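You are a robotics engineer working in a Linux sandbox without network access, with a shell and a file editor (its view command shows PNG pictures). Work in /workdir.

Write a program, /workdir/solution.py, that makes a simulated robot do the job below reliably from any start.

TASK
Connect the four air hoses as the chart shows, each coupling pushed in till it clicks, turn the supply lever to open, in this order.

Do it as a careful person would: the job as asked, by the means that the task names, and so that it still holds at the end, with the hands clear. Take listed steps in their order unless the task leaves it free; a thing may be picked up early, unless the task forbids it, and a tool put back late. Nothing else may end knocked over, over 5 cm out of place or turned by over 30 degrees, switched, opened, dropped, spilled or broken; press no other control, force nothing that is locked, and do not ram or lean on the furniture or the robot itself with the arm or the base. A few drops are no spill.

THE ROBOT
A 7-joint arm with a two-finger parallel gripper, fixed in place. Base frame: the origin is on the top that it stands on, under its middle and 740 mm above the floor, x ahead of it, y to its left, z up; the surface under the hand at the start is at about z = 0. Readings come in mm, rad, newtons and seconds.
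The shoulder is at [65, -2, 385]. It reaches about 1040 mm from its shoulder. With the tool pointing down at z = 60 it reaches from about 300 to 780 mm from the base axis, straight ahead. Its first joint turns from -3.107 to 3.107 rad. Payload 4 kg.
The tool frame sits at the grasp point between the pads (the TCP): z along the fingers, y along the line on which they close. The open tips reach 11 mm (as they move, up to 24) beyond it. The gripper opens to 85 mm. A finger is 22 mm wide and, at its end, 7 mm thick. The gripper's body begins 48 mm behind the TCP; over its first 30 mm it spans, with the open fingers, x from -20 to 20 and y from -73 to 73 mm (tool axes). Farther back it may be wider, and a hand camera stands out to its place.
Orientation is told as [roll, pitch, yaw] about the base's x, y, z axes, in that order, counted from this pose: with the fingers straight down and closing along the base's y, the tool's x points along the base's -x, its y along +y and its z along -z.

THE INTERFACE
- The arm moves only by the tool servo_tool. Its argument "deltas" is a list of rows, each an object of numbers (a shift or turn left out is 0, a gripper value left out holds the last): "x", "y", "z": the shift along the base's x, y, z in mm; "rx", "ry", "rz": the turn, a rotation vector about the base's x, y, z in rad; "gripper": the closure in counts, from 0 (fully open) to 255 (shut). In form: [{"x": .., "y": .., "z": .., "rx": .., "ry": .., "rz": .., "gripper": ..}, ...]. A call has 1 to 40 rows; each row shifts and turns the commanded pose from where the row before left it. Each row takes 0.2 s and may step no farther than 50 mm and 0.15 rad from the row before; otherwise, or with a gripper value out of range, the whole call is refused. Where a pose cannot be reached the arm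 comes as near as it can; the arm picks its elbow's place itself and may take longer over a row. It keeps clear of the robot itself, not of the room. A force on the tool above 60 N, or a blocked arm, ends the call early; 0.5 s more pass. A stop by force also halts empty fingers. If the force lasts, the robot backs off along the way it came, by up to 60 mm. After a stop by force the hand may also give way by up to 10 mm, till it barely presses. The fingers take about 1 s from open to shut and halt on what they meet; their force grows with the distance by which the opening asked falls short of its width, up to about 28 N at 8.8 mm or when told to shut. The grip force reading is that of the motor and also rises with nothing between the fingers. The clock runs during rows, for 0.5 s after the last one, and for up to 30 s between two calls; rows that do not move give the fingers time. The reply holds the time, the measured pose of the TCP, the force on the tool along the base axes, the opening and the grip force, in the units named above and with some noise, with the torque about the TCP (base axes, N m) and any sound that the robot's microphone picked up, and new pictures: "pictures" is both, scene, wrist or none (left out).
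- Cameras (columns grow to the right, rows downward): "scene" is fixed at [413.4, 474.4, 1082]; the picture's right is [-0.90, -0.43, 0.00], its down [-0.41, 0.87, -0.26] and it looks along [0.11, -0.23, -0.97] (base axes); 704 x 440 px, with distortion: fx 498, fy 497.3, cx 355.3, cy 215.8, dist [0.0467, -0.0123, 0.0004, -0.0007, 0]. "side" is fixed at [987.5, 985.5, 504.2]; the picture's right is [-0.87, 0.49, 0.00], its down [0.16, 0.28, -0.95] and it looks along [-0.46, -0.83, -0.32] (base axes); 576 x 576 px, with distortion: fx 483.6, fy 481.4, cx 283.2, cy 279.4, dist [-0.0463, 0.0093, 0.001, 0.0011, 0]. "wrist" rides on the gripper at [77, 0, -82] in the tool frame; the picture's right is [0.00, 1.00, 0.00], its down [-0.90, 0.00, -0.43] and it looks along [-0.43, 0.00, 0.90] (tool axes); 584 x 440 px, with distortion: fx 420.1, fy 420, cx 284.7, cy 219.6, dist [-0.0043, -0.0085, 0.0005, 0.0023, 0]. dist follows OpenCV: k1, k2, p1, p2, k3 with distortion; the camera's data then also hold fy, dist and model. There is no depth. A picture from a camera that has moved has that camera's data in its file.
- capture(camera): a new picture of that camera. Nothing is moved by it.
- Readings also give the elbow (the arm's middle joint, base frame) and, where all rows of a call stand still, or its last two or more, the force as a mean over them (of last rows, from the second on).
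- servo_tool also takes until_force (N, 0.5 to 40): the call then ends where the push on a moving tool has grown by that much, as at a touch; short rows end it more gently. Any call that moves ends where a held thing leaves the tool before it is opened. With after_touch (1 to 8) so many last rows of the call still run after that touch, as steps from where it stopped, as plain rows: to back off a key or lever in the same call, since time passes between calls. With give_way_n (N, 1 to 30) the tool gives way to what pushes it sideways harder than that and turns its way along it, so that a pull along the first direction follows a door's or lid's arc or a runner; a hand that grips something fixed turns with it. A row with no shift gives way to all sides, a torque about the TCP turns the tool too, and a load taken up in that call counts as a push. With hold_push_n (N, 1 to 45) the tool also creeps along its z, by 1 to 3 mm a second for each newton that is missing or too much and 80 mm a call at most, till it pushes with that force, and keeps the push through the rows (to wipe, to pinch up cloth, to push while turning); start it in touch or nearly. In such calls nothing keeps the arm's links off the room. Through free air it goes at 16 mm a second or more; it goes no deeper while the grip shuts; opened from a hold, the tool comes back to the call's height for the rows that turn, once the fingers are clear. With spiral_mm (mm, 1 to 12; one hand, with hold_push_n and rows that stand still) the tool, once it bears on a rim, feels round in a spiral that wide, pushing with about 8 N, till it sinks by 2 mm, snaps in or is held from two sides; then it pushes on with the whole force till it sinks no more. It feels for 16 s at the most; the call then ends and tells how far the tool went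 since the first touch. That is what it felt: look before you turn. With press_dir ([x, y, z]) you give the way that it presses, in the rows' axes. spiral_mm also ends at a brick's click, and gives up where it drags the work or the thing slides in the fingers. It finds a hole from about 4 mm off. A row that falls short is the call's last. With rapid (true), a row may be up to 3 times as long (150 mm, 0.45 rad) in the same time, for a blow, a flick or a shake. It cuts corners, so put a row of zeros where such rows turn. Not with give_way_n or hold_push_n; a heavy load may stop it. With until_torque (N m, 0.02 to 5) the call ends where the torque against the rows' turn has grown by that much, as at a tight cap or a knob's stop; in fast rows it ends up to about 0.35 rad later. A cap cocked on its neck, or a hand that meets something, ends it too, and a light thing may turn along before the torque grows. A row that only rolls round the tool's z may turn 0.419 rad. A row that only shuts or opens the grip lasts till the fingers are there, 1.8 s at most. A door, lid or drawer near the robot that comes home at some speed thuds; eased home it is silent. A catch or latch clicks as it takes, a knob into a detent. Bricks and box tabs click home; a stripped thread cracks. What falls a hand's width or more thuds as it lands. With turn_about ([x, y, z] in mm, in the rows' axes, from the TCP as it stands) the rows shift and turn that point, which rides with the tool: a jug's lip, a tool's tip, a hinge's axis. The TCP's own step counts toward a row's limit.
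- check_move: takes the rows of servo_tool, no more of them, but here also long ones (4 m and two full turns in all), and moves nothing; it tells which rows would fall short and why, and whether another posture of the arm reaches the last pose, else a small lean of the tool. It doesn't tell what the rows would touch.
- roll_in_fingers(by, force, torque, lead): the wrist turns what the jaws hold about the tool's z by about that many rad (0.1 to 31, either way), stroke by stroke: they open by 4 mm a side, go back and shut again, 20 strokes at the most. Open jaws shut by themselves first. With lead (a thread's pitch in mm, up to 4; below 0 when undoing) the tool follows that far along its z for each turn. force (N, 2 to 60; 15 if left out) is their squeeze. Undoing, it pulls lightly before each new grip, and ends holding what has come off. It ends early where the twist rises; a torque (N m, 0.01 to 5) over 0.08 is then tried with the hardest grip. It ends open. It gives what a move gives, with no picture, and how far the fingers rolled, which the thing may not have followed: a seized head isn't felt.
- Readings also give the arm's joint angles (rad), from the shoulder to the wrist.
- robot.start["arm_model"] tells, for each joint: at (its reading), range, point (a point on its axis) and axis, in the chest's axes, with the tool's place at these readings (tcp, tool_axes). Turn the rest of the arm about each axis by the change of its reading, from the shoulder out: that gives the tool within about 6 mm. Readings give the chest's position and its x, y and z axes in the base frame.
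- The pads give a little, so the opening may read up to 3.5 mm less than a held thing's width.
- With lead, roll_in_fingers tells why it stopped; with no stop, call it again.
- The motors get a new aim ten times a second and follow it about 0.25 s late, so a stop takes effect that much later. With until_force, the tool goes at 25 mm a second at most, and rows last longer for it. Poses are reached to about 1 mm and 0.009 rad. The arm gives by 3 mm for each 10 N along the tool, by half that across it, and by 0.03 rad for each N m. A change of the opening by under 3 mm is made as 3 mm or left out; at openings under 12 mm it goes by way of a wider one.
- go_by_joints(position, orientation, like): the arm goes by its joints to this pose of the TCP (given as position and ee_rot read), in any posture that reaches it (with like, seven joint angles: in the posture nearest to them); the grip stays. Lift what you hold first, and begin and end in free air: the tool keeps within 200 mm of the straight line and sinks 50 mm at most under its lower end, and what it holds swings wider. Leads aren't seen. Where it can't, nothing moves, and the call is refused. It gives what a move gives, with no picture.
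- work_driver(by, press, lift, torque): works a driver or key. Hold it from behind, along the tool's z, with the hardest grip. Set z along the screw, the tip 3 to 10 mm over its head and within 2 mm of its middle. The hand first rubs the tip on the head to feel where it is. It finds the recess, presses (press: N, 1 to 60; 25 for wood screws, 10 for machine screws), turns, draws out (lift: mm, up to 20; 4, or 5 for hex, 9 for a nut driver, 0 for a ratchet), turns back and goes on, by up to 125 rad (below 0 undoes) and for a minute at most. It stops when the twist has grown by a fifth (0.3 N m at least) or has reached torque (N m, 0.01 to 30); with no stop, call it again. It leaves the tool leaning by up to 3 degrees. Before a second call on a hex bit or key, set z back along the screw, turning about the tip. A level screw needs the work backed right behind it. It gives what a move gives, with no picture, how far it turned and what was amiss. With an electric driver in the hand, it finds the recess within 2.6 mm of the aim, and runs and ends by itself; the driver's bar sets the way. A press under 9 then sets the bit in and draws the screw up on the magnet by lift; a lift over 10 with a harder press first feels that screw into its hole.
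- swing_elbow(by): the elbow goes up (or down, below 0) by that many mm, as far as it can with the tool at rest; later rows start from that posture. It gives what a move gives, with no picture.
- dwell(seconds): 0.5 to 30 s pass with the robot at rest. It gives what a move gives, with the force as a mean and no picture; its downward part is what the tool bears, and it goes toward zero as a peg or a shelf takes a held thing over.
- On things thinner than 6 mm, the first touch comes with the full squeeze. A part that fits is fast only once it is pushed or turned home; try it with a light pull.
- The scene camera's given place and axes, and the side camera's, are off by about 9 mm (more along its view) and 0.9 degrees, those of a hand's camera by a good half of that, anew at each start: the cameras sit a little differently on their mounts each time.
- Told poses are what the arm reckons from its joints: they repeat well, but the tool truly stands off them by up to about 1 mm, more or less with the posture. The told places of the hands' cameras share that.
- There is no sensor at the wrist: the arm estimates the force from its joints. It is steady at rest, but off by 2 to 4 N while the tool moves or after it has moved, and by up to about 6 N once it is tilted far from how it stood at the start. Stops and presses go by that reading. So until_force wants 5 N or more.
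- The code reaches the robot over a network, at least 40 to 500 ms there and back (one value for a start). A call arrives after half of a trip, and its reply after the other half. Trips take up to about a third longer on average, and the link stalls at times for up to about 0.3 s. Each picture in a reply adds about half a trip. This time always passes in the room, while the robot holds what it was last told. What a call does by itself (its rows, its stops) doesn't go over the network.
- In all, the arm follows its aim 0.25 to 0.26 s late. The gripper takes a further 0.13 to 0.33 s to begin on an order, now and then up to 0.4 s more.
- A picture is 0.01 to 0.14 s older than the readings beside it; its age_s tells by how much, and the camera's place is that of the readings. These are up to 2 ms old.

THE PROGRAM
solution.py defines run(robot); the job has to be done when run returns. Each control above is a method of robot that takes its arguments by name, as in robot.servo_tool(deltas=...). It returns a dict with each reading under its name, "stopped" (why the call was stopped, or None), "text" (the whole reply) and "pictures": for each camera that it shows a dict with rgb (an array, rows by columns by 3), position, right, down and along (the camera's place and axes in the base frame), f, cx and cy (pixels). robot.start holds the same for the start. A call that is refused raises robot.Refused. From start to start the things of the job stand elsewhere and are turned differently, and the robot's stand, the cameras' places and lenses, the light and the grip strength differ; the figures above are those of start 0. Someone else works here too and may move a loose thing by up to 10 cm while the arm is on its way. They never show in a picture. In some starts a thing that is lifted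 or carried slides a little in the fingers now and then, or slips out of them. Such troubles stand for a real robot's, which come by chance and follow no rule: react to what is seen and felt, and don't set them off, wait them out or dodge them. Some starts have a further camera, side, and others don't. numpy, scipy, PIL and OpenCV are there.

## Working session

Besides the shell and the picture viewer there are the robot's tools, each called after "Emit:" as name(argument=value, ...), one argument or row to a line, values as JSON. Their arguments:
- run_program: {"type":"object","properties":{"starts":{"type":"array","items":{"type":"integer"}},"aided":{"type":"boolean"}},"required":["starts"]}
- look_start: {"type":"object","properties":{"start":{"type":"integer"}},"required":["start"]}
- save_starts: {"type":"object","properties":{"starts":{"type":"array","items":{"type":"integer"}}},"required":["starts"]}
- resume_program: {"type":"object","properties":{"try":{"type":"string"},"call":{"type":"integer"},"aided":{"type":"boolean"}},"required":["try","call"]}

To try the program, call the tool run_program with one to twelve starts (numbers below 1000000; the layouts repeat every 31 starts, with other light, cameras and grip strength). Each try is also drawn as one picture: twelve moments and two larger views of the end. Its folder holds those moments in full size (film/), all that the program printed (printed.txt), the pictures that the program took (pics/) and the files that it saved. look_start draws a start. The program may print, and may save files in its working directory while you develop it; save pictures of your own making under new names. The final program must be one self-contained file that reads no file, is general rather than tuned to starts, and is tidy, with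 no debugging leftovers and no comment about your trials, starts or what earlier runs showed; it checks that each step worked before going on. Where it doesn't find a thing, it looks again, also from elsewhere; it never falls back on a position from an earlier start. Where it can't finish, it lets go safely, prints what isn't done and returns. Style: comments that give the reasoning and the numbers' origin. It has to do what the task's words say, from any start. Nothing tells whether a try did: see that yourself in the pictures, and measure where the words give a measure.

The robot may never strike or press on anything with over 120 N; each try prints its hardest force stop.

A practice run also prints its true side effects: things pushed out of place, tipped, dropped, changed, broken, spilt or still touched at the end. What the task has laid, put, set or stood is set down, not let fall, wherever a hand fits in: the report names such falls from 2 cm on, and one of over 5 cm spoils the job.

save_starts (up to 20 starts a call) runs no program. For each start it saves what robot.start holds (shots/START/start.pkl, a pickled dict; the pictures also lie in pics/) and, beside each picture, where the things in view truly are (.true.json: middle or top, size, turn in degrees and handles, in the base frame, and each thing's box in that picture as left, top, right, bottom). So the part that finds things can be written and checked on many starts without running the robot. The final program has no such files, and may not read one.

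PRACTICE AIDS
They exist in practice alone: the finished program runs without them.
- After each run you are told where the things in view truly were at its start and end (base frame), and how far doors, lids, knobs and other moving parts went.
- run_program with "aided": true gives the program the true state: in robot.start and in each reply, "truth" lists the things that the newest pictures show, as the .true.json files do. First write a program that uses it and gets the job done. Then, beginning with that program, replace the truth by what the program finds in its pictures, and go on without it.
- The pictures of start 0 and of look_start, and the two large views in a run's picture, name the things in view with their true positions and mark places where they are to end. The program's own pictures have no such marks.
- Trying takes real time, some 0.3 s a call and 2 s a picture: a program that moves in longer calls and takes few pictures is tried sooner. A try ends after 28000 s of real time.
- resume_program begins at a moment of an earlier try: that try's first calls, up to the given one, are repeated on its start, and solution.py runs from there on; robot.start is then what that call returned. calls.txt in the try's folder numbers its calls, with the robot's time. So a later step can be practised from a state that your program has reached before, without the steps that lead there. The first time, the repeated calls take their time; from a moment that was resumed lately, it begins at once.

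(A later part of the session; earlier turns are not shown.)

Emit:
run_program(
  starts=[9,14,15,16,17,19,21,27],
  aided=true,
)

```text
start 9: the program ran to its end; ended at 919 s after 598 calls; force stops 0; side effects: none; picture: runs/020_start9/film.png
truly, at the start (base frame, mm): blue air hose middle [559.0, 105.0, 3.0]; blue hose coupling middle [772.0, 118.0, 7.0], turned -87.0 degrees; blue hose coupling middle [347.0, 95.0, 7.0], turned -88.0 degrees; black air hose middle [349.0, 152.0, 4.0]; black hose coupling middle [548.0, 77.0, 7.0], turned -120.0 degrees; black hose coupling middle [145.0, 212.0, 7.0], turned -106.0 degrees; red air hose middle [409.0, 306.0, 3.0]; red hose coupling middle [622.0, 303.0, 7.0], turned -91.0 degrees; red hose coupling middle [197.0, 314.0, 7.0], turned -91.0 degrees; yellow air hose middle [474.0, 169.0, 4.0]; yellow hose coupling middle [686.0, 170.0, 7.0], turned -89.0 degrees; yellow hose coupling middle [262.0, 157.0, 7.0], turned -89.0 degrees; supply lever middle [421.0, 20.0, 108.0], turned to 0.0 degrees (shut 0.0, open 90.0)
truly, at the end (base frame, mm): blue air hose middle [570.0, 175.0, 21.0]; blue hose coupling middle [630.0, 70.0, 40.0], turned 179.0 degrees; blue hose coupling middle [507.0, 69.0, 40.0], turned 179.0 degrees; black air hose middle [550.0, 166.0, 29.0]; black hose coupling middle [431.0, 69.0, 40.0], turned 0.0 degrees; black hose coupling middle [670.0, 69.0, 40.0], turned -1.0 degrees; red air hose middle [367.0, 171.0, 20.0]; red hose coupling middle [469.0, 69.0, 40.0], turned 180.0 degrees; red hose coupling middle [270.0, 70.0, 40.0], turned 0.0 degrees; yellow air hose middle [309.0, 173.0, 24.0]; yellow hose coupling middle [393.0, 69.0, 40.0], turned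 0.0 degrees; yellow hose coupling middle [230.0, 70.0, 40.0], turned 179.0 degrees; supply lever middle [400.0, 41.0, 108.0], turned to 90.0 degrees (shut 0.0, open 90.0)
truly, parts that move: supply lever turns from 0 (shut) to 90 (open) degrees: 0 at the start, 0 to 90 on the way, 90 at the end
All four hoses are connected as the chart shows, and the supply is open.
real 1315 cpu 32

start 14: the program ran to its end; ended at 753 s after 465 calls; force stops 0; side effects: none; picture: runs/020_start14/film.png
truly, at the start (base frame, mm): blue air hose middle [433.0, 188.0, 3.0]; blue hose coupling middle [631.0, 115.0, 7.0], turned -118.0 degrees; blue hose coupling middle [226.0, 215.0, 7.0], turned -84.0 degrees; black air hose middle [441.0, 120.0, 3.0]; black hose coupling middle [650.0, 83.0, 7.0], turned -100.0 degrees; black hose coupling middle [231.0, 154.0, 7.0], turned -100.0 degrees; red air hose middle [675.0, 234.0, 3.0]; red hose coupling middle [880.0, 177.0, 7.0], turned -105.0 degrees; red hose coupling middle [470.0, 290.0, 7.0], turned -105.0 degrees; yellow air hose middle [550.0, 216.0, 5.0]; yellow hose coupling middle [762.0, 225.0, 7.0], turned 97.0 degrees; yellow hose coupling middle [345.0, 171.0, 7.0], turned -69.0 degrees; supply lever middle [521.0, 20.0, 108.0], turned to 0.0 degrees (shut 0.0, open 90.0)
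truly, at the end (base frame, mm): blue air hose middle [663.0, 176.0, 22.0]; blue hose coupling middle [607.0, 69.0, 40.0], turned 178.0 degrees; blue hose coupling middle [730.0, 69.0, 40.0], turned 180.0 degrees; black air hose middle [647.0, 161.0, 21.0]; black hose coupling middle [770.0, 69.0, 40.0], turned 180.0 degrees; black hose coupling middle [531.0, 69.0, 40.0], turned -179.0 degrees; red air hose middle [463.0, 169.0, 23.0]; red hose coupling middle [569.0, 69.0, 40.0], turned -180.0 degrees; red hose coupling middle [370.0, 70.0, 40.0], turned 0.0 degrees; yellow air hose middle [410.0, 174.0, 23.0]; yellow hose coupling middle [493.0, 70.0, 40.0], turned 2.0 degrees; yellow hose coupling middle [330.0, 70.0, 40.0], turned 179.0 degrees; supply lever middle [500.0, 41.0, 108.0], turned to 90.0 degrees (shut 0.0, open 90.0); piping chart middle [922.0, -73.0, 133.0], turned -170.0 degrees
truly, parts that move: supply lever turns from 0 (shut) to 90 (open) degrees: 0 at the start, 0 to 90 on the way, 90 at the end
All four hoses are connected as the chart shows, and the supply is open.
real 1108 cpu 25

start 15: the program ran to its end; ended at 605 s after 427 calls; force stops 0; side effects: none; picture: runs/020_start15/film.png
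truly, at the start (base frame, mm): blue air hose middle [391.0, 196.0, 3.0]; blue hose coupling middle [600.0, 234.0, 7.0], turned -82.0 degrees; blue hose coupling middle [183.0, 157.0, 7.0], turned -79.0 degrees; black air hose middle [596.0, 114.0, 3.0]; black hose coupling middle [803.0, 161.0, 7.0], turned -77.0 degrees; black hose coupling middle [390.0, 62.0, 7.0], turned -77.0 degrees; red air hose middle [562.0, 255.0, 3.0]; red hose coupling middle [774.0, 244.0, 7.0], turned -94.0 degrees; red hose coupling middle [349.0, 265.0, 7.0], turned -93.0 degrees; yellow air hose middle [497.0, 163.0, 3.0]; yellow hose coupling middle [706.0, 202.0, 7.0], turned -79.0 degrees; yellow hose coupling middle [289.0, 120.0, 7.0], turned -79.0 degrees; supply lever middle [471.0, 20.0, 108.0], turned to 0.0 degrees (shut 0.0, open 90.0)
truly, at the end (base frame, mm): blue air hose middle [639.0, 111.0, 20.0]; blue hose coupling middle [557.0, 70.0, 40.0], turned 179.0 degrees; blue hose coupling middle [680.0, 70.0, 41.0], turned -3.0 degrees; black air hose middle [601.0, 161.0, 20.0]; black hose coupling middle [720.0, 69.0, 40.0], turned 1.0 degrees; black hose coupling middle [481.0, 69.0, 40.0], turned 0.0 degrees; red air hose middle [418.0, 171.0, 21.0]; red hose coupling middle [519.0, 69.0, 40.0], turned 178.0 degrees; red hose coupling middle [320.0, 69.0, 40.0], turned 0.0 degrees; yellow air hose middle [355.0, 175.0, 23.0]; yellow hose coupling middle [280.0, 70.0, 40.0], turned 2.0 degrees; yellow hose coupling middle [443.0, 70.0, 40.0], turned -175.0 degrees; supply lever middle [450.0, 41.0, 108.0], turned to 90.0 degrees (shut 0.0, open 90.0)
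truly, parts that move: supply lever turns from 0 (shut) to 90 (open) degrees: 0 at the start, 0 to 90 on the way, 90 at the end
All four hoses are connected as the chart shows, and the supply is open.
real 934 cpu 20

start 16: the program ran to its end; ended at 1289 s after 666 calls; force stops 0; side effects: none; picture: runs/020_start16/film.png
truly, at the start (base frame, mm): blue air hose middle [282.0, 224.0, 3.0]; blue hose coupling middle [494.0, 216.0, 7.0], turned -93.0 degrees; blue hose coupling middle [70.0, 235.0, 7.0], turned -93.0 degrees; black air hose middle [529.0, 112.0, 3.0]; black hose coupling middle [737.0, 69.0, 7.0], turned -101.0 degrees; black hose coupling middle [320.0, 150.0, 7.0], turned -101.0 degrees; red air hose middle [388.0, 303.0, 3.0]; red hose coupling middle [600.0, 286.0, 7.0], turned -95.0 degrees; red hose coupling middle [176.0, 325.0, 7.0], turned -95.0 degrees; yellow air hose middle [351.0, 84.0, 3.0]; yellow hose coupling middle [563.0, 93.0, 7.0], turned -87.0 degrees; yellow hose coupling middle [139.0, 72.0, 7.0], turned -87.0 degrees; supply lever middle [371.0, 20.0, 108.0], turned to 0.0 degrees (shut 0.0, open 90.0)
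truly, at the end (base frame, mm): blue air hose middle [515.0, 177.0, 23.0]; blue hose coupling middle [580.0, 70.0, 40.0], turned -1.0 degrees; blue hose coupling middle [457.0, 70.0, 40.0], turned -179.0 degrees; black air hose middle [502.0, 164.0, 32.0]; black hose coupling middle [381.0, 70.0, 40.0], turned 1.0 degrees; black hose coupling middle [620.0, 70.0, 40.0], turned -179.0 degrees; red air hose middle [304.0, 166.0, 25.0]; red hose coupling middle [220.0, 69.0, 40.0], turned -180.0 degrees; red hose coupling middle [419.0, 70.0, 40.0], turned -2.0 degrees; yellow air hose middle [283.0, 143.0, 21.0]; yellow hose coupling middle [343.0, 70.0, 40.0], turned -2.0 degrees; yellow hose coupling middle [180.0, 70.0, 40.0], turned -177.0 degrees; supply lever middle [350.0, 41.0, 108.0], turned to 90.0 degrees (shut 0.0, open 90.0)
truly, parts that move: supply lever turns from 0 (shut) to 90 (open) degrees: 0 at the start, 0 to 90 on the way, 90 at the end
All four hoses are connected as the chart shows, and the supply is open.
real 1745 cpu 45

start 17: the program ran to its end; ended at 717 s after 490 calls; force stops 0; side effects: none; picture: runs/020_start17/film.png
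truly, at the start (base frame, mm): blue air hose middle [454.0, 74.0, 3.0]; blue hose coupling middle [662.0, 119.0, 7.0], turned -78.0 degrees; blue hose coupling middle [247.0, 31.0, 7.0], turned -77.0 degrees; black air hose middle [614.0, 40.0, 5.0]; black hose coupling middle [823.0, 56.0, 7.0], turned -97.0 degrees; black hose coupling middle [412.0, -20.0, 7.0], turned -71.0 degrees; red air hose middle [537.0, 187.0, 3.0]; red hose coupling middle [750.0, 193.0, 7.0], turned -89.0 degrees; red hose coupling middle [325.0, 185.0, 7.0], turned -89.0 degrees; yellow air hose middle [551.0, 25.0, 4.0]; yellow hose coupling middle [759.0, -17.0, 7.0], turned 82.0 degrees; yellow hose coupling middle [341.0, 41.0, 7.0], turned -89.0 degrees; supply lever middle [521.0, -80.0, 108.0], turned to 0.0 degrees (shut 0.0, open 90.0)
truly, at the end (base frame, mm): blue air hose middle [667.0, 77.0, 21.0]; blue hose coupling middle [730.0, -31.0, 40.0], turned 180.0 degrees; blue hose coupling middle [607.0, -31.0, 40.0], turned 0.0 degrees; black air hose middle [648.0, 65.0, 27.0]; black hose coupling middle [531.0, -31.0, 40.0], turned -180.0 degrees; black hose coupling middle [770.0, -31.0, 40.0], turned 0.0 degrees; red air hose middle [468.0, 72.0, 25.0]; red hose coupling middle [569.0, -31.0, 40.0], turned -180.0 degrees; red hose coupling middle [370.0, -31.0, 40.0], turned -1.0 degrees; yellow air hose middle [429.0, 69.0, 23.0]; yellow hose coupling middle [493.0, -30.0, 40.0], turned 1.0 degrees; yellow hose coupling middle [330.0, -30.0, 40.0], turned 2.0 degrees; supply lever middle [500.0, -59.0, 108.0], turned to 90.0 degrees (shut 0.0, open 90.0)
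truly, parts that move: supply lever turns from 0 (shut) to 90 (open) degrees: 0 at the start, 0 to 90 on the way, 90 at the end
All four hoses are connected as the chart shows, and the supply is open.
real 1091 cpu 26

start 19: the program ran to its end; ended at 686 s after 468 calls; force stops 0; side effects: none; picture: runs/020_start19/film.png
truly, at the start (base frame, mm): blue air hose middle [539.0, 240.0, 3.0]; blue hose coupling middle [751.0, 228.0, 7.0], turned -94.0 degrees; blue hose coupling middle [327.0, 255.0, 7.0], turned -94.0 degrees; black air hose middle [591.0, 110.0, 3.0]; black hose coupling middle [803.0, 134.0, 7.0], turned -83.0 degrees; black hose coupling middle [381.0, 81.0, 7.0], turned -83.0 degrees; red air hose middle [523.0, 311.0, 3.0]; red hose coupling middle [735.0, 329.0, 7.0], turned -86.0 degrees; red hose coupling middle [311.0, 297.0, 7.0], turned -86.0 degrees; yellow air hose middle [562.0, 194.0, 3.0]; yellow hose coupling middle [775.0, 190.0, 7.0], turned -91.0 degrees; yellow hose coupling middle [350.0, 194.0, 7.0], turned -91.0 degrees; supply lever middle [571.0, 20.0, 108.0], turned to 0.0 degrees (shut 0.0, open 90.0)
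truly, at the end (base frame, mm): blue air hose middle [714.0, 179.0, 21.0]; blue hose coupling middle [657.0, 69.0, 40.0], turned -179.0 degrees; blue hose coupling middle [780.0, 69.0, 40.0], turned -2.0 degrees; black air hose middle [700.0, 164.0, 20.0]; black hose coupling middle [820.0, 69.0, 40.0], turned -177.0 degrees; black hose coupling middle [581.0, 69.0, 40.0], turned -1.0 degrees; red air hose middle [517.0, 171.0, 21.0]; red hose coupling middle [619.0, 69.0, 40.0], turned -179.0 degrees; red hose coupling middle [420.0, 69.0, 40.0], turned 0.0 degrees; yellow air hose middle [457.0, 174.0, 26.0]; yellow hose coupling middle [543.0, 69.0, 40.0], turned 1.0 degrees; yellow hose coupling middle [380.0, 70.0, 40.0], turned -179.0 degrees; supply lever middle [550.0, 41.0, 108.0], turned to 90.0 degrees (shut 0.0, open 90.0)
truly, parts that move: supply lever turns from 0 (shut) to 90 (open) degrees: 0 at the start, 0 to 90 on the way, 90 at the end
All four hoses are connected as the chart shows, and the supply is open.
real 1000 cpu 22

start 21: the program ran to its end; ended at 736 s after 484 calls; force stops 0; side effects: none; picture: runs/020_start21/film.png
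truly, at the start (base frame, mm): blue air hose middle [593.0, 140.0, 3.0]; blue hose coupling middle [804.0, 118.0, 7.0], turned -96.0 degrees; blue hose coupling middle [382.0, 165.0, 7.0], turned -96.0 degrees; black air hose middle [541.0, 71.0, 5.0]; black hose coupling middle [750.0, 77.0, 7.0], turned -99.0 degrees; black hose coupling middle [336.0, 20.0, 7.0], turned -74.0 degrees; red air hose middle [385.0, 231.0, 3.0]; red hose coupling middle [596.0, 257.0, 7.0], turned -83.0 degrees; red hose coupling middle [174.0, 208.0, 7.0], turned -83.0 degrees; yellow air hose middle [409.0, 82.0, 3.0]; yellow hose coupling middle [612.0, 19.0, 7.0], turned -108.0 degrees; yellow hose coupling middle [203.0, 134.0, 7.0], turned -105.0 degrees; supply lever middle [471.0, -30.0, 108.0], turned to 0.0 degrees (shut 0.0, open 90.0)
truly, at the end (base frame, mm): blue air hose middle [611.0, 43.0, 25.0]; blue hose coupling middle [557.0, 19.0, 40.0], turned -179.0 degrees; blue hose coupling middle [680.0, 19.0, 40.0], turned 179.0 degrees; black air hose middle [599.0, 116.0, 27.0]; black hose coupling middle [481.0, 19.0, 40.0], turned 0.0 degrees; black hose coupling middle [720.0, 19.0, 40.0], turned 0.0 degrees; red air hose middle [418.0, 122.0, 26.0]; red hose coupling middle [519.0, 19.0, 40.0], turned -179.0 degrees; red hose coupling middle [320.0, 20.0, 40.0], turned -1.0 degrees; yellow air hose middle [380.0, 71.0, 26.0]; yellow hose coupling middle [280.0, 19.0, 40.0], turned 0.0 degrees; yellow hose coupling middle [443.0, 20.0, 40.0], turned 180.0 degrees; supply lever middle [450.0, -9.0, 108.0], turned to 90.0 degrees (shut 0.0, open 90.0)
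truly, parts that move: supply lever turns from 0 (shut) to 90 (open) degrees: 0 at the start, 0 to 90 on the way, 90 at the end
All four hoses are connected as the chart shows, and the supply is open.
real 994 cpu 27

start 27: the program ran to its end; ended at 1968 s after 1366 calls; force stops 0; side effects: none; picture: runs/020_start27/film.png
truly, at the start (base frame, mm): blue air hose middle [420.0, 332.0, 3.0]; blue hose coupling middle [633.0, 330.0, 7.0], turned -91.0 degrees; blue hose coupling middle [208.0, 338.0, 7.0], turned -91.0 degrees; black air hose middle [411.0, 183.0, 3.0]; black hose coupling middle [621.0, 166.0, 7.0], turned -94.0 degrees; black hose coupling middle [204.0, 158.0, 7.0], turned -71.0 degrees; red air hose middle [582.0, 370.0, 3.0]; red hose coupling middle [794.0, 381.0, 7.0], turned -88.0 degrees; red hose coupling middle [370.0, 364.0, 7.0], turned -88.0 degrees; yellow air hose middle [600.0, 213.0, 5.0]; yellow hose coupling middle [807.0, 261.0, 7.0], turned -77.0 degrees; yellow hose coupling middle [393.0, 168.0, 7.0], turned -86.0 degrees; supply lever middle [471.0, 120.0, 108.0], turned to 0.0 degrees (shut 0.0, open 90.0)
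truly, at the end (base frame, mm): blue air hose middle [617.0, 277.0, 21.0]; blue hose coupling middle [557.0, 170.0, 40.0], turned -177.0 degrees; blue hose coupling middle [680.0, 169.0, 40.0], turned 3.0 degrees; black air hose middle [582.0, 258.0, 31.0]; black hose coupling middle [481.0, 169.0, 40.0], turned -179.0 degrees; black hose coupling middle [720.0, 169.0, 40.0], turned 1.0 degrees; red air hose middle [419.0, 272.0, 23.0]; red hose coupling middle [519.0, 170.0, 40.0], turned -178.0 degrees; red hose coupling middle [320.0, 170.0, 40.0], turned 1.0 degrees; yellow air hose middle [360.0, 275.0, 23.0]; yellow hose coupling middle [280.0, 170.0, 40.0], turned 2.0 degrees; yellow hose coupling middle [443.0, 169.0, 40.0], turned -179.0 degrees; supply lever middle [450.0, 141.0, 108.0], turned to 90.0 degrees (shut 0.0, open 90.0)
truly, parts that move: supply lever turns from 0 (shut) to 90 (open) degrees: 0 at the start, 0 to 90 on the way, 90 at the end
All four hoses are connected as the chart shows, and the supply is open.
real 3165 cpu 63
```

```bash
cd /workdir/dev; python sm.py 020 | cut -c1-520
```

```text
9 | <reach@6> <reach@12> <reach@15> <reach@18> <reach@23> 41:Y~ 63:K~ <reach@79> 90:B~ <thud@111> 113:B1 !conf 122:B2 <reach@127> <reach@134> <reach@136> <reach@138> 160:B~ 181:B~ <reach@184> <reach@192> <reach@194> <reach@200> 210:B1 <reach@221> <reach@223> 248:R6 <reach@272> 283:R3 <reach@293> <reach@295> <reach@309> 321:K4 <reach@325> !carry <the held thing left t@331> 345:K4 <reach@356> 377:K0 <reach@387> <reach@389> 413:Y5 <reach@424> 445:Y~ 464:Y~ <reach@467> 487:Y~ 508:Y~ 527:Y~ 547:Y7 <reach@552> <reach@572
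14 | <reach@8> <reach@12> <reach@15> <reach@22> 38:Y~ 61:R~ 82:B~ 103:B~ 124:K~ 145:K0 <the arm was blocked; @173> !jam 196:K4 225:Y5 <reach@236> !miss <reach@258> 268:Y7 <reach@271> <reach@276> <reach@296> 304:B1 <reach@309> <reach@316> 338:B2 <reach@341> <reach@345> <reach@353> !miss <reach@376> 382:R3 <reach@393> <reach@406> 416:R6 <reach@419> <reach@423> <reach@431> <reach@444> <reach@449>
15 | <reach@6> <reach@12> <reach@17> <reach@22> 38:B~ 62:Y~ 84:K~ 106:K0 <the arm was blocked; @132> !jam <reach@148> 158:K4 <reach@169> <reach@183> 192:R6 <reach@215> 224:R3 <reach@235> <reach@248> 258:Y7 !miss <reach@288> 297:Y5 <reach@307> !miss <reach@327> 336:B2 <reach@338> <reach@349> <reach@351> 375:B1 <reach@386> <reach@402> <reach@405> <reach@408> <reach@413>
16 | <reach@6> <reach@12> <reach@15> <reach@18> 38:B~ <reach@54> 64:K~ <reach@96> 98:Y~ <reach@100> <reach@104> 125:B1 <reach@126> <reach@128> <reach@138> <reach@140> !miss <reach@164> 174:Y~ <reach@175> <reach@177> <reach@179> <reach@182> <reach@186> <reach@192> <reach@197> <reach@199> 209:Y~ <reach@210> <reach@212> <reach@222> <reach@229> 238:B~ <reach@239> <reach@241> <reach@245> 262:B~ <reach@263> <reach@265> <reach@269> <reach@279> 292:B2 <reach@293> <reach@295> <reach@299> <reach@305> !miss <reach@328> 338:K~
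17 | <reach@6> <reach@12> <reach@15> <reach@17> <reach@19> 39:K~ 61:Y~ 83:B1 <reach@110> 120:B2 <reach@124> <reach@126> <reach@133> 154:Y5 <reach@164> <reach@166> !miss 194:Y~ <reach@197> 214:Y~ 235:K4 <reach@245> 264:Y~ <reach@267> 285:Y7 <reach@287> <reach@290> !miss <reach@315> 324:K0 358:R3 <reach@362> <reach@370> <reach@383> 393:R6 <reach@398> !miss !miss !miss !miss !carry <reach@440> 449:R6 <reach@453> <reach@479>
19 | <reach@6> <reach@12> <reach@15> <reach@22> 38:B~ 60:Y~ 81:K~ 101:K0 <reach@105> 136:K4 167:R6 <reach@190> 198:R3 <reach@223> 233:Y5 <reach@244> 267:Y7 <reach@270> <reach@281> <reach@294> 302:B2 <reach@313> <reach@328> 336:B1 <reach@340> !miss !miss !miss !miss !carry 396:B~ 417:B1 <reach@457>
21 | <reach@6> <reach@12> <reach@15> <reach@18> 38:B~ 63:K~ 90:Y~ 115:Y7 <reach@118> <reach@141> 152:Y5 <reach@154> <reach@157> <reach@166> <reach@168> <reach@170> 192:K4 <reach@203> <reach@216> 235:K0 <reach@240> <reach@246> <reach@248> <reach@250> <reach@265> 285:B2 <reach@295> <reach@297> <reach@299> <reach@301> !jam <reach@328> 350:B1 <reach@352> <reach@361> <reach@363> <reach@366> 392:R3 <reach@416> 438:R6 <reach@443> <reach@445> <reach@463> <reach@468>
27 | <reach@11> <reach@14> <reach@21> 37:B~ <thud@52> 60:B~ <thud, thud@78> 81:Y~ 103:K~ 126:B~ !take 142:B~ <reach@146> !take 160:Y7 !jam <reach@194> 202:B~ <reach@204> !take 219:K~ 242:Y5 <reach@252> <reach@254> <reach@268> 276:B~ !take 291:B~ <reach@295> !take <the force on the tool@299> 307:B~ !take 322:R6 <reach@346> 354:B~ <reach@358> !take 374:B~ <reach@378> !take 392:R~ 412:R3 <reach@437> 447:B~ <reach@451> !take 465:B~ !take 482:B1 !jam 527:B~ <reach@539> <reach@544> 551:B2 <reach@576> 582:K4 <reach@585> 6
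```

```bash
cd /workdir && wc -l src/*.py dev/*.py && cat mk.sh && cat src/a_head.py src/b_view.py src/c_arm.py
```

```text
   147 src/a_head.py
    69 src/b_view.py
   125 src/c_arm.py
    86 src/d_ports.py
   139 src/e_station.py
   179 src/f_table.py
   242 src/g_plan.py
   340 src/h_job.py
    74 dev/base.py
     9 dev/calls.py
    20 dev/e1.py
    16 dev/e10.py
    19 dev/e2.py
    15 dev/e3.py
     9 dev/e4.py
    24 dev/e5.py
    21 dev/e6.py
    47 dev/e7.py
    47 dev/e8.py
    11 dev/e9.py
     9 dev/ed.py
    48 dev/hook.py
     6 dev/lm.py
     8 dev/pl.py
    10 dev/pu.py
     8 dev/sh.py
     8 dev/short.py
    25 dev/sm.py
    34 dev/t1.py
     6 dev/t10.py
    27 dev/t11.py
    19 dev/t12.py
    27 dev/t2.py
     6 dev/t3.py
     4 dev/t4.py
     6 dev/t5.py
    36 dev/t6.py
    16 dev/t7.py
    14 dev/t8.py
    11 dev/t9.py
    19 dev/ut.py
  1986 total
cd /workdir; cat src/*.py dev/hook.py > solution.py; python -m pyflakes solution.py 2>/dev/null; python -c "import ast;ast.parse(open('/workdir/solution.py').read())"
"""Pipe four air hoses as the chart shows, then open the supply lever.

Lengths are in mm and angles in rad, in the base frame. A pose is the array
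[x, y, z, heading, lean, tilt] of the TCP, see tool_axes().
"""
import itertools
from collections import defaultdict, namedtuple

import cv2
import numpy as np
from scipy import ndimage, optimize
from scipy.spatial import KDTree
from scipy.spatial.distance import cdist
from scipy.spatial.transform import Rotation

DEG = np.pi / 180
UP = np.array([0.0, 0.0, 1.0])
COLOURS = ("blue", "red", "yellow", "black")
RED, YELLOW, BLACK = 1, 2, 3

# Sizes of the equipment, measured in hand-camera pictures.
PORT_Z = 40.0          # height of all ports over the table
RING_RADIUS = 9.2      # outer edge of the blue ring round a port
# Ports from left to right, facing them, counted from the valve block's middle.
# This only tells where to look: each port is then measured.
PORT_ROW = np.array([-220.0, -180.0, -57.0, -19.0, 19.0, 57.0, 180.0, 220.0])
PORT_NAMES = ("DOWN", "UP", "1", "2", "3", "4", "OUT", "IN")
BLOCKS = (slice(0, 2), slice(2, 6), slice(6, 8))
# A coupling is a collar in the hose's colour (9 long), a steel hexagon (23 long,
# 13 to 15 thick) and a brass nipple (13 long). Its place is its collar's middle.
COLLAR_WIDTH = 11.5
HOSE_WIDTH = 6.0
HOSE_LENGTH = 389.0    # from collar to collar
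LOOP_DEPTH = 185.0     # a connected hose reaches so far out from the blocks
LYING_Z = 6.5          # height of a coupling's axis on the table
SEATED = 27.0          # collar from the block's face, with the hexagon against it
NIPPLE_OUTSIDE = 11.5  # a coupling that stops farther short of that has missed its hole
LEVER = np.array([56.0, 14.0])   # the red bar; it turns 7 mm from one end
LEVER_Z = 108.0

# Heights of the TCP. Nearly shut fingers reach 24 mm beyond it.
GRASP_Z = 25.0         # tips 1 mm over the table
CARRY_Z = 74.0         # tips just over plugged couplings; the hose's far end stays lying
TRAVEL_Z = 155.0       # tips over everything on the blocks
# The pads (22 wide) hold the collar and end 2 mm behind the hexagon. Its shoulder then
# takes the push for the click, which is about as much as friction alone would hold.
BEHIND_COLLAR = 8.5
OPENING = 20.0         # 4 mm to spare each side, and still clear of the next port
FORECOURT = 70.0       # from this far off the blocks, the hand can turn at CARRY_Z

# Arm: from its model, the shoulder and the way from the wrist to the TCP. Upper
# arm and forearm span 243 to 735 mm; the margins keep the elbow off its ends.
SHOULDER = np.array([60.0, 0.0, 385.0])
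WRIST_TO_TCP = 309.5
SPAN = (252.0, 722.0)
WRIST_TURN = 165 * DEG   # the last joint's range, less 10 degrees


class GiveUp(Exception):
    """The job cannot be carried on."""


# ---------------------------------------------------------------- geometry

def length(v):
    return np.linalg.norm(v, axis=-1)


def unit(v):
    return v / length(v)[..., None]


def wrap(angle):
    return (angle + np.pi) % (2 * np.pi) - np.pi


def level(heading):
    """The level unit vector of a heading."""
    return np.stack([np.cos(heading), np.sin(heading), np.zeros_like(heading)], -1)


def heading_of(v):
    return np.arctan2(v[..., 1], v[..., 0])


def around(points, headings, along, across):
    """For each point, the grid of points (..., n, 3) so far along and across its heading."""
    along, across = np.array(list(itertools.product(along, across)), float).T[..., None]
    headings = np.asarray(headings, float)[..., None]
    return points[..., None, :] + along * level(headings) + across * level(headings + 90 * DEG)


def tool_axes(pose):
    """Tool axes as columns. The hand camera stands out toward `heading`; `tilt` turns
    the fingers away from that side, and `lean` rolls the hand about the heading."""
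    return Rotation.from_euler("ZXY", pose[3:]).as_matrix() * [1, -1, -1]


def wrist_of(pose):
    """The wrist's place, from the shoulder."""
    return pose[:3] - WRIST_TO_TCP * tool_axes(pose)[:, 2] - SHOULDER


def within_reach(pose):
    """The pose, shifted on the level as far as the arm's span asks for."""
    wrist = wrist_of(pose)
    near, far = np.sqrt(np.maximum(np.square(SPAN) - wrist[2] ** 2, SPAN[0] ** 2))
    radius = np.hypot(*wrist[:2])
    shift = wrist[:2] * (np.clip(radius, near, far) / radius - 1)
    return shifted(pose, np.r_[shift, 0])


def shifted(pose, shift):
    return pose + np.r_[shift, 0, 0, 0]


def at_height(pose, z):
    return np.r_[pose[:2], z, pose[3:]]


def divided(corners, pace):
    """Poses along straight legs, a row apart: at most 48 mm and 0.14 rad, times `pace`."""
    poses = [corners[0]]
    for start, end in zip(corners, corners[1:]):
        leg = end - start
        rows = max(length(leg[:3]) / 48, length(leg[3:]) / 0.14,
                   Rotation.from_matrix(tool_axes(end) @ tool_axes(start).T).magnitude() / 0.14)
        poses.extend(np.linspace(start, end, int(rows / pace) + 2)[1:])
    return poses


def track(corners, pace=1.0):
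    """The poses of a move, row by row. It bends round what is out of the arm's reach."""
    return divided([corners[0], *map(within_reach, divided(corners, pace)[1:])], pace * 1.03)


def out_of_reach(pose):
    return length(within_reach(pose) - pose)


def viewing_pose(target, heading, elevation, distance, roll=0.0):
    """Puts the hand camera at this bearing from the target. The target then lies 16
    degrees off the tool's z: the middle of the part of the picture above the fingers."""
    sight = np.cos(elevation) * level(heading) + np.sin(elevation) * UP
    turn = Rotation.from_euler("ZXY", [heading, 0, 74 * DEG - elevation])
    pose = np.r_[target, (Rotation.from_rotvec(roll * sight) * turn).as_euler("ZXY")]
    return shifted(pose, distance * sight - tool_axes(pose) @ [77, 0, -82])

# ---------------------------------------------------------------- pictures

class View:
    """A picture with its camera. `mount` is the camera's error on its mount: a shift
    and a rotation vector, both in the camera's axes."""

    def __init__(self, picture, mount):
        self.rgb = np.asarray(picture["rgb"], np.float32)
        self.matrix = np.array([[picture["f"], 0, picture["cx"]],
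                                [0, picture.get("fy", picture["f"]), picture["cy"]],
                                [0, 0, 1.0]])
        self.dist = np.array(picture.get("dist", np.zeros(5)), float)
        self.told_eye = np.array(picture["position"], float)
        self.told_axes = Rotation.from_matrix(
            np.column_stack([picture["right"], picture["down"], picture["along"]]))
        self.remount(mount)

    def remount(self, mount):
        self.eye = self.told_eye + self.told_axes.apply(mount[:3])
        self.axes = (self.told_axes * Rotation.from_rotvec(mount[3:])).as_matrix()

    def pixels(self, points):
        """Where points (..., 3) show. Those far outside the view land at -1000."""
        local = (np.asarray(points, float) - self.eye) @ self.axes
        depth = np.maximum(local[..., 2], 1e-3)
        x, y = local[..., 0] / depth, local[..., 1] / depth
        k1, k2, p1, p2, k3 = self.dist
        r2 = x * x + y * y
        gain = 1 + r2 * (k1 + r2 * (k2 + r2 * k3))
        bent = np.stack([x * gain + 2 * p1 * x * y + p2 * (r2 + 2 * x * x),
                         y * gain + 2 * p2 * x * y + p1 * (r2 + 2 * y * y)], -1)
        pixels = bent * np.diag(self.matrix)[:2] + self.matrix[:2, 2]
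        return np.where(r2[..., None] < 2, pixels, -1000.0)

    def rays(self, pixels):
        flat = cv2.undistortPoints(np.asarray(pixels, float).reshape(-1, 1, 2),
                                   self.matrix, self.dist)[:, 0]
        return unit(np.c_[flat, np.ones(len(flat))] @ self.axes.T)

    def at_height(self, pixels, z):
        rays = self.rays(pixels)
        return self.eye + rays * ((z - self.eye[2]) / rays[:, 2:])

    def sample(self, image, points):
        """The image's values at a grid of points (rows, columns, 3); 0 outside it."""
        return cv2.remap(image, self.pixels(points).astype(np.float32), None, cv2.INTER_LINEAR)

    def balanced(self):
        """The picture with the grey that fills most of it (table, blocks) scaled to 1,
        which takes out the camera's brightness and colour cast."""
        flat = self.rgb[::4, ::4].reshape(-1, 3)
        light = flat.sum(1)
        return self.rgb / np.median(flat[light >= np.percentile(light, 25)], axis=0)


def blueness(rgb):
    """0 on any grey, about 1 on the blue of the rings and of the hose."""
    return (rgb[..., 2] - rgb[..., 0]) / (rgb.mean(-1) + 0.15)



def inks(rgb):
    """How much of each hose colour the pixels hold, 0 to 1, on a ground of 1, 1, 1.
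    The divisors are the hoses' own values; brass counts as a weak yellow."""
    red, green, blue = np.moveaxis(rgb / (rgb.mean(-1, keepdims=True) + 0.15), -1, 0)
    maps = [(blue - red) / 0.9, red - np.maximum(green, blue),
            (np.minimum(red, green) - blue) / 0.8, (0.72 - rgb.max(-1)) / 0.33]
    return np.clip(maps, 0, 1).astype(np.float32)

# ---------------------------------------------------------------- the arm

class Arm:
    """Moves by poses. servo_tool counts from the last commanded pose, kept in `aim`."""

    def __init__(self, robot):
        self.robot = robot
        self.reply = robot.start
        self.mount = np.zeros(6)
        self.aim = self.pose

    @property
    def pose(self):
        """The measured pose. Its heading is unwound as the last joint is, which stands
        near 0 when the camera points away from the shoulder."""
        turn = Rotation.from_euler("xyz", self.reply["ee_rot"]) * Rotation.from_euler("z", np.pi)
        pose = np.r_[self.reply["position"], turn.as_euler("ZXY")]
        wound = heading_of(wrist_of(pose)) + self.reply["joint angles"][6]
        pose[3] = wound + wrap(pose[3] - wound)
        return pose

    @property
    def force(self):
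        return np.array(self.reply["wrist_force"])

    @property
    def width(self):
        return self.reply["gripper_width"]

    @property
    def heard_click(self):
        return "snap" in str(self.reply.get("heard"))

    @staticmethod
    def unwound(pose):
        """The same pose with the heading that the last joint (+-175 degrees) can take."""
        outward = heading_of(wrist_of(pose))
        return np.r_[pose[:3], outward + wrap(pose[3] - outward), pose[4:]]

    @staticmethod
    def rows(poses):
        """The rows that lead from each pose to the next."""
        poses = np.asarray(poses)
        turns = Rotation.from_euler("ZXY", poses[:, 3:])
        steps = np.c_[np.diff(poses[:, :3], axis=0), (turns[1:] * turns[:-1].inv()).as_rotvec()]
        return [dict(zip(("x", "y", "z", "rx", "ry", "rz"), map(float, step))) for step in steps]

    def send(self, rows, **options):
        """One call. False if it ended early or fell short, which also resets the aim."""
        self.reply = self.robot.servo_tool(deltas=rows, **options)
        if self.reply["stopped"] or "out of reach" in self.reply["text"]:
            self.aim = self.pose
            return False
        return True

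    def move(self, *corners, pace=1.0, opening=None, rest=0, **options):
        """Goes through the poses, then stands for `rest` rows. False if it fell short."""
        poses = track([self.aim, *corners], pace)
        rows = self.rows(poses) + [{"x": 0.0}] * rest
        if opening is not None:
            rows[0] = dict(rows[0], gripper=self.counts(opening))
        self.aim = poses[-1]
        batch = 30 if options else min(int(8 / pace), 30)
        for i in range(0, len(poses) - 1, batch):
            if len(poses) > 3 and pace > 0.5 and not options:
                self.tuck_elbow()
            if not self.send(rows[i:i + batch + rest * (i + batch >= len(poses) - 1)], **options):
                return False
        return True

    def tuck_elbow(self):
        """The arm shares each turn of the hand with its elbow, which so wanders aside
        by some 70 mm a radian and would meet the wall. At its highest it is back in line."""
        aside = level(heading_of(wrist_of(self.pose)) + 90 * DEG)
        if abs((self.reply["elbow"] - SHOULDER) @ aside) > 60:
            self.reply = self.robot.swing_elbow(by=300)

    def settle(self, *corners, **options):
        """A move that ends in free air, and then makes up the millimetre that it is off."""
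        if not self.move(*corners, rest=1, **options):
            return False
        self.aim = self.pose
        return self.move(corners[-1])

    def rise(self):
        self.move(at_height(self.aim, max(self.aim[2], TRAVEL_Z)))

    @staticmethod
    def counts(opening):
        """The closure for an opening, from the gripper's own readings."""
        return round(float(np.interp(opening, [0, 17.3, 31.5, 53.1, 85], [255, 200, 160, 100, 0])))

    def grip(self, opening):
        self.send([{"gripper": self.counts(opening)}])

    def look(self):
        return View(self.robot.capture(camera="wrist")["pictures"]["wrist"], self.mount)

    def look_at(self, target, *bearing):
        """A picture from that bearing, with the fingers opened out of its way. From move
        to move the elbow drifts aside; high over the table there is room to right it."""
        pose = self.unwound(viewing_pose(target, *bearing))
        reached = self.move(pose, opening=85, rest=1)
        joints = self.reply["joint angles"]
        if pose[2] > 350 and (not reached or abs(joints[2]) > 0.45 or joints[5] < 0):
            self.straighten(pose)
        if self.width < 80:
            self.grip(85)
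        return self.look()

    def straighten(self, pose):
        """Goes to a pose in free air with the elbow up and the wrist unwound."""
        pose = self.unwound(within_reach(pose))
        outward = heading_of(wrist_of(pose))
        turn = Rotation.from_euler("ZXY", pose[3:]) * Rotation.from_euler("z", np.pi)
        try:
            self.reply = self.robot.go_by_joints(
                position=pose[:3].tolist(), orientation=turn.as_euler("xyz").tolist(),
                like=[float(outward), 0.4, 0.0, 1.5, 0.0, 1.2, float(pose[3] - outward)])
            self.send([{"x": 0.0}])
            self.aim = self.pose
        except self.robot.Refused:
            self.move(pose, rest=2)
```

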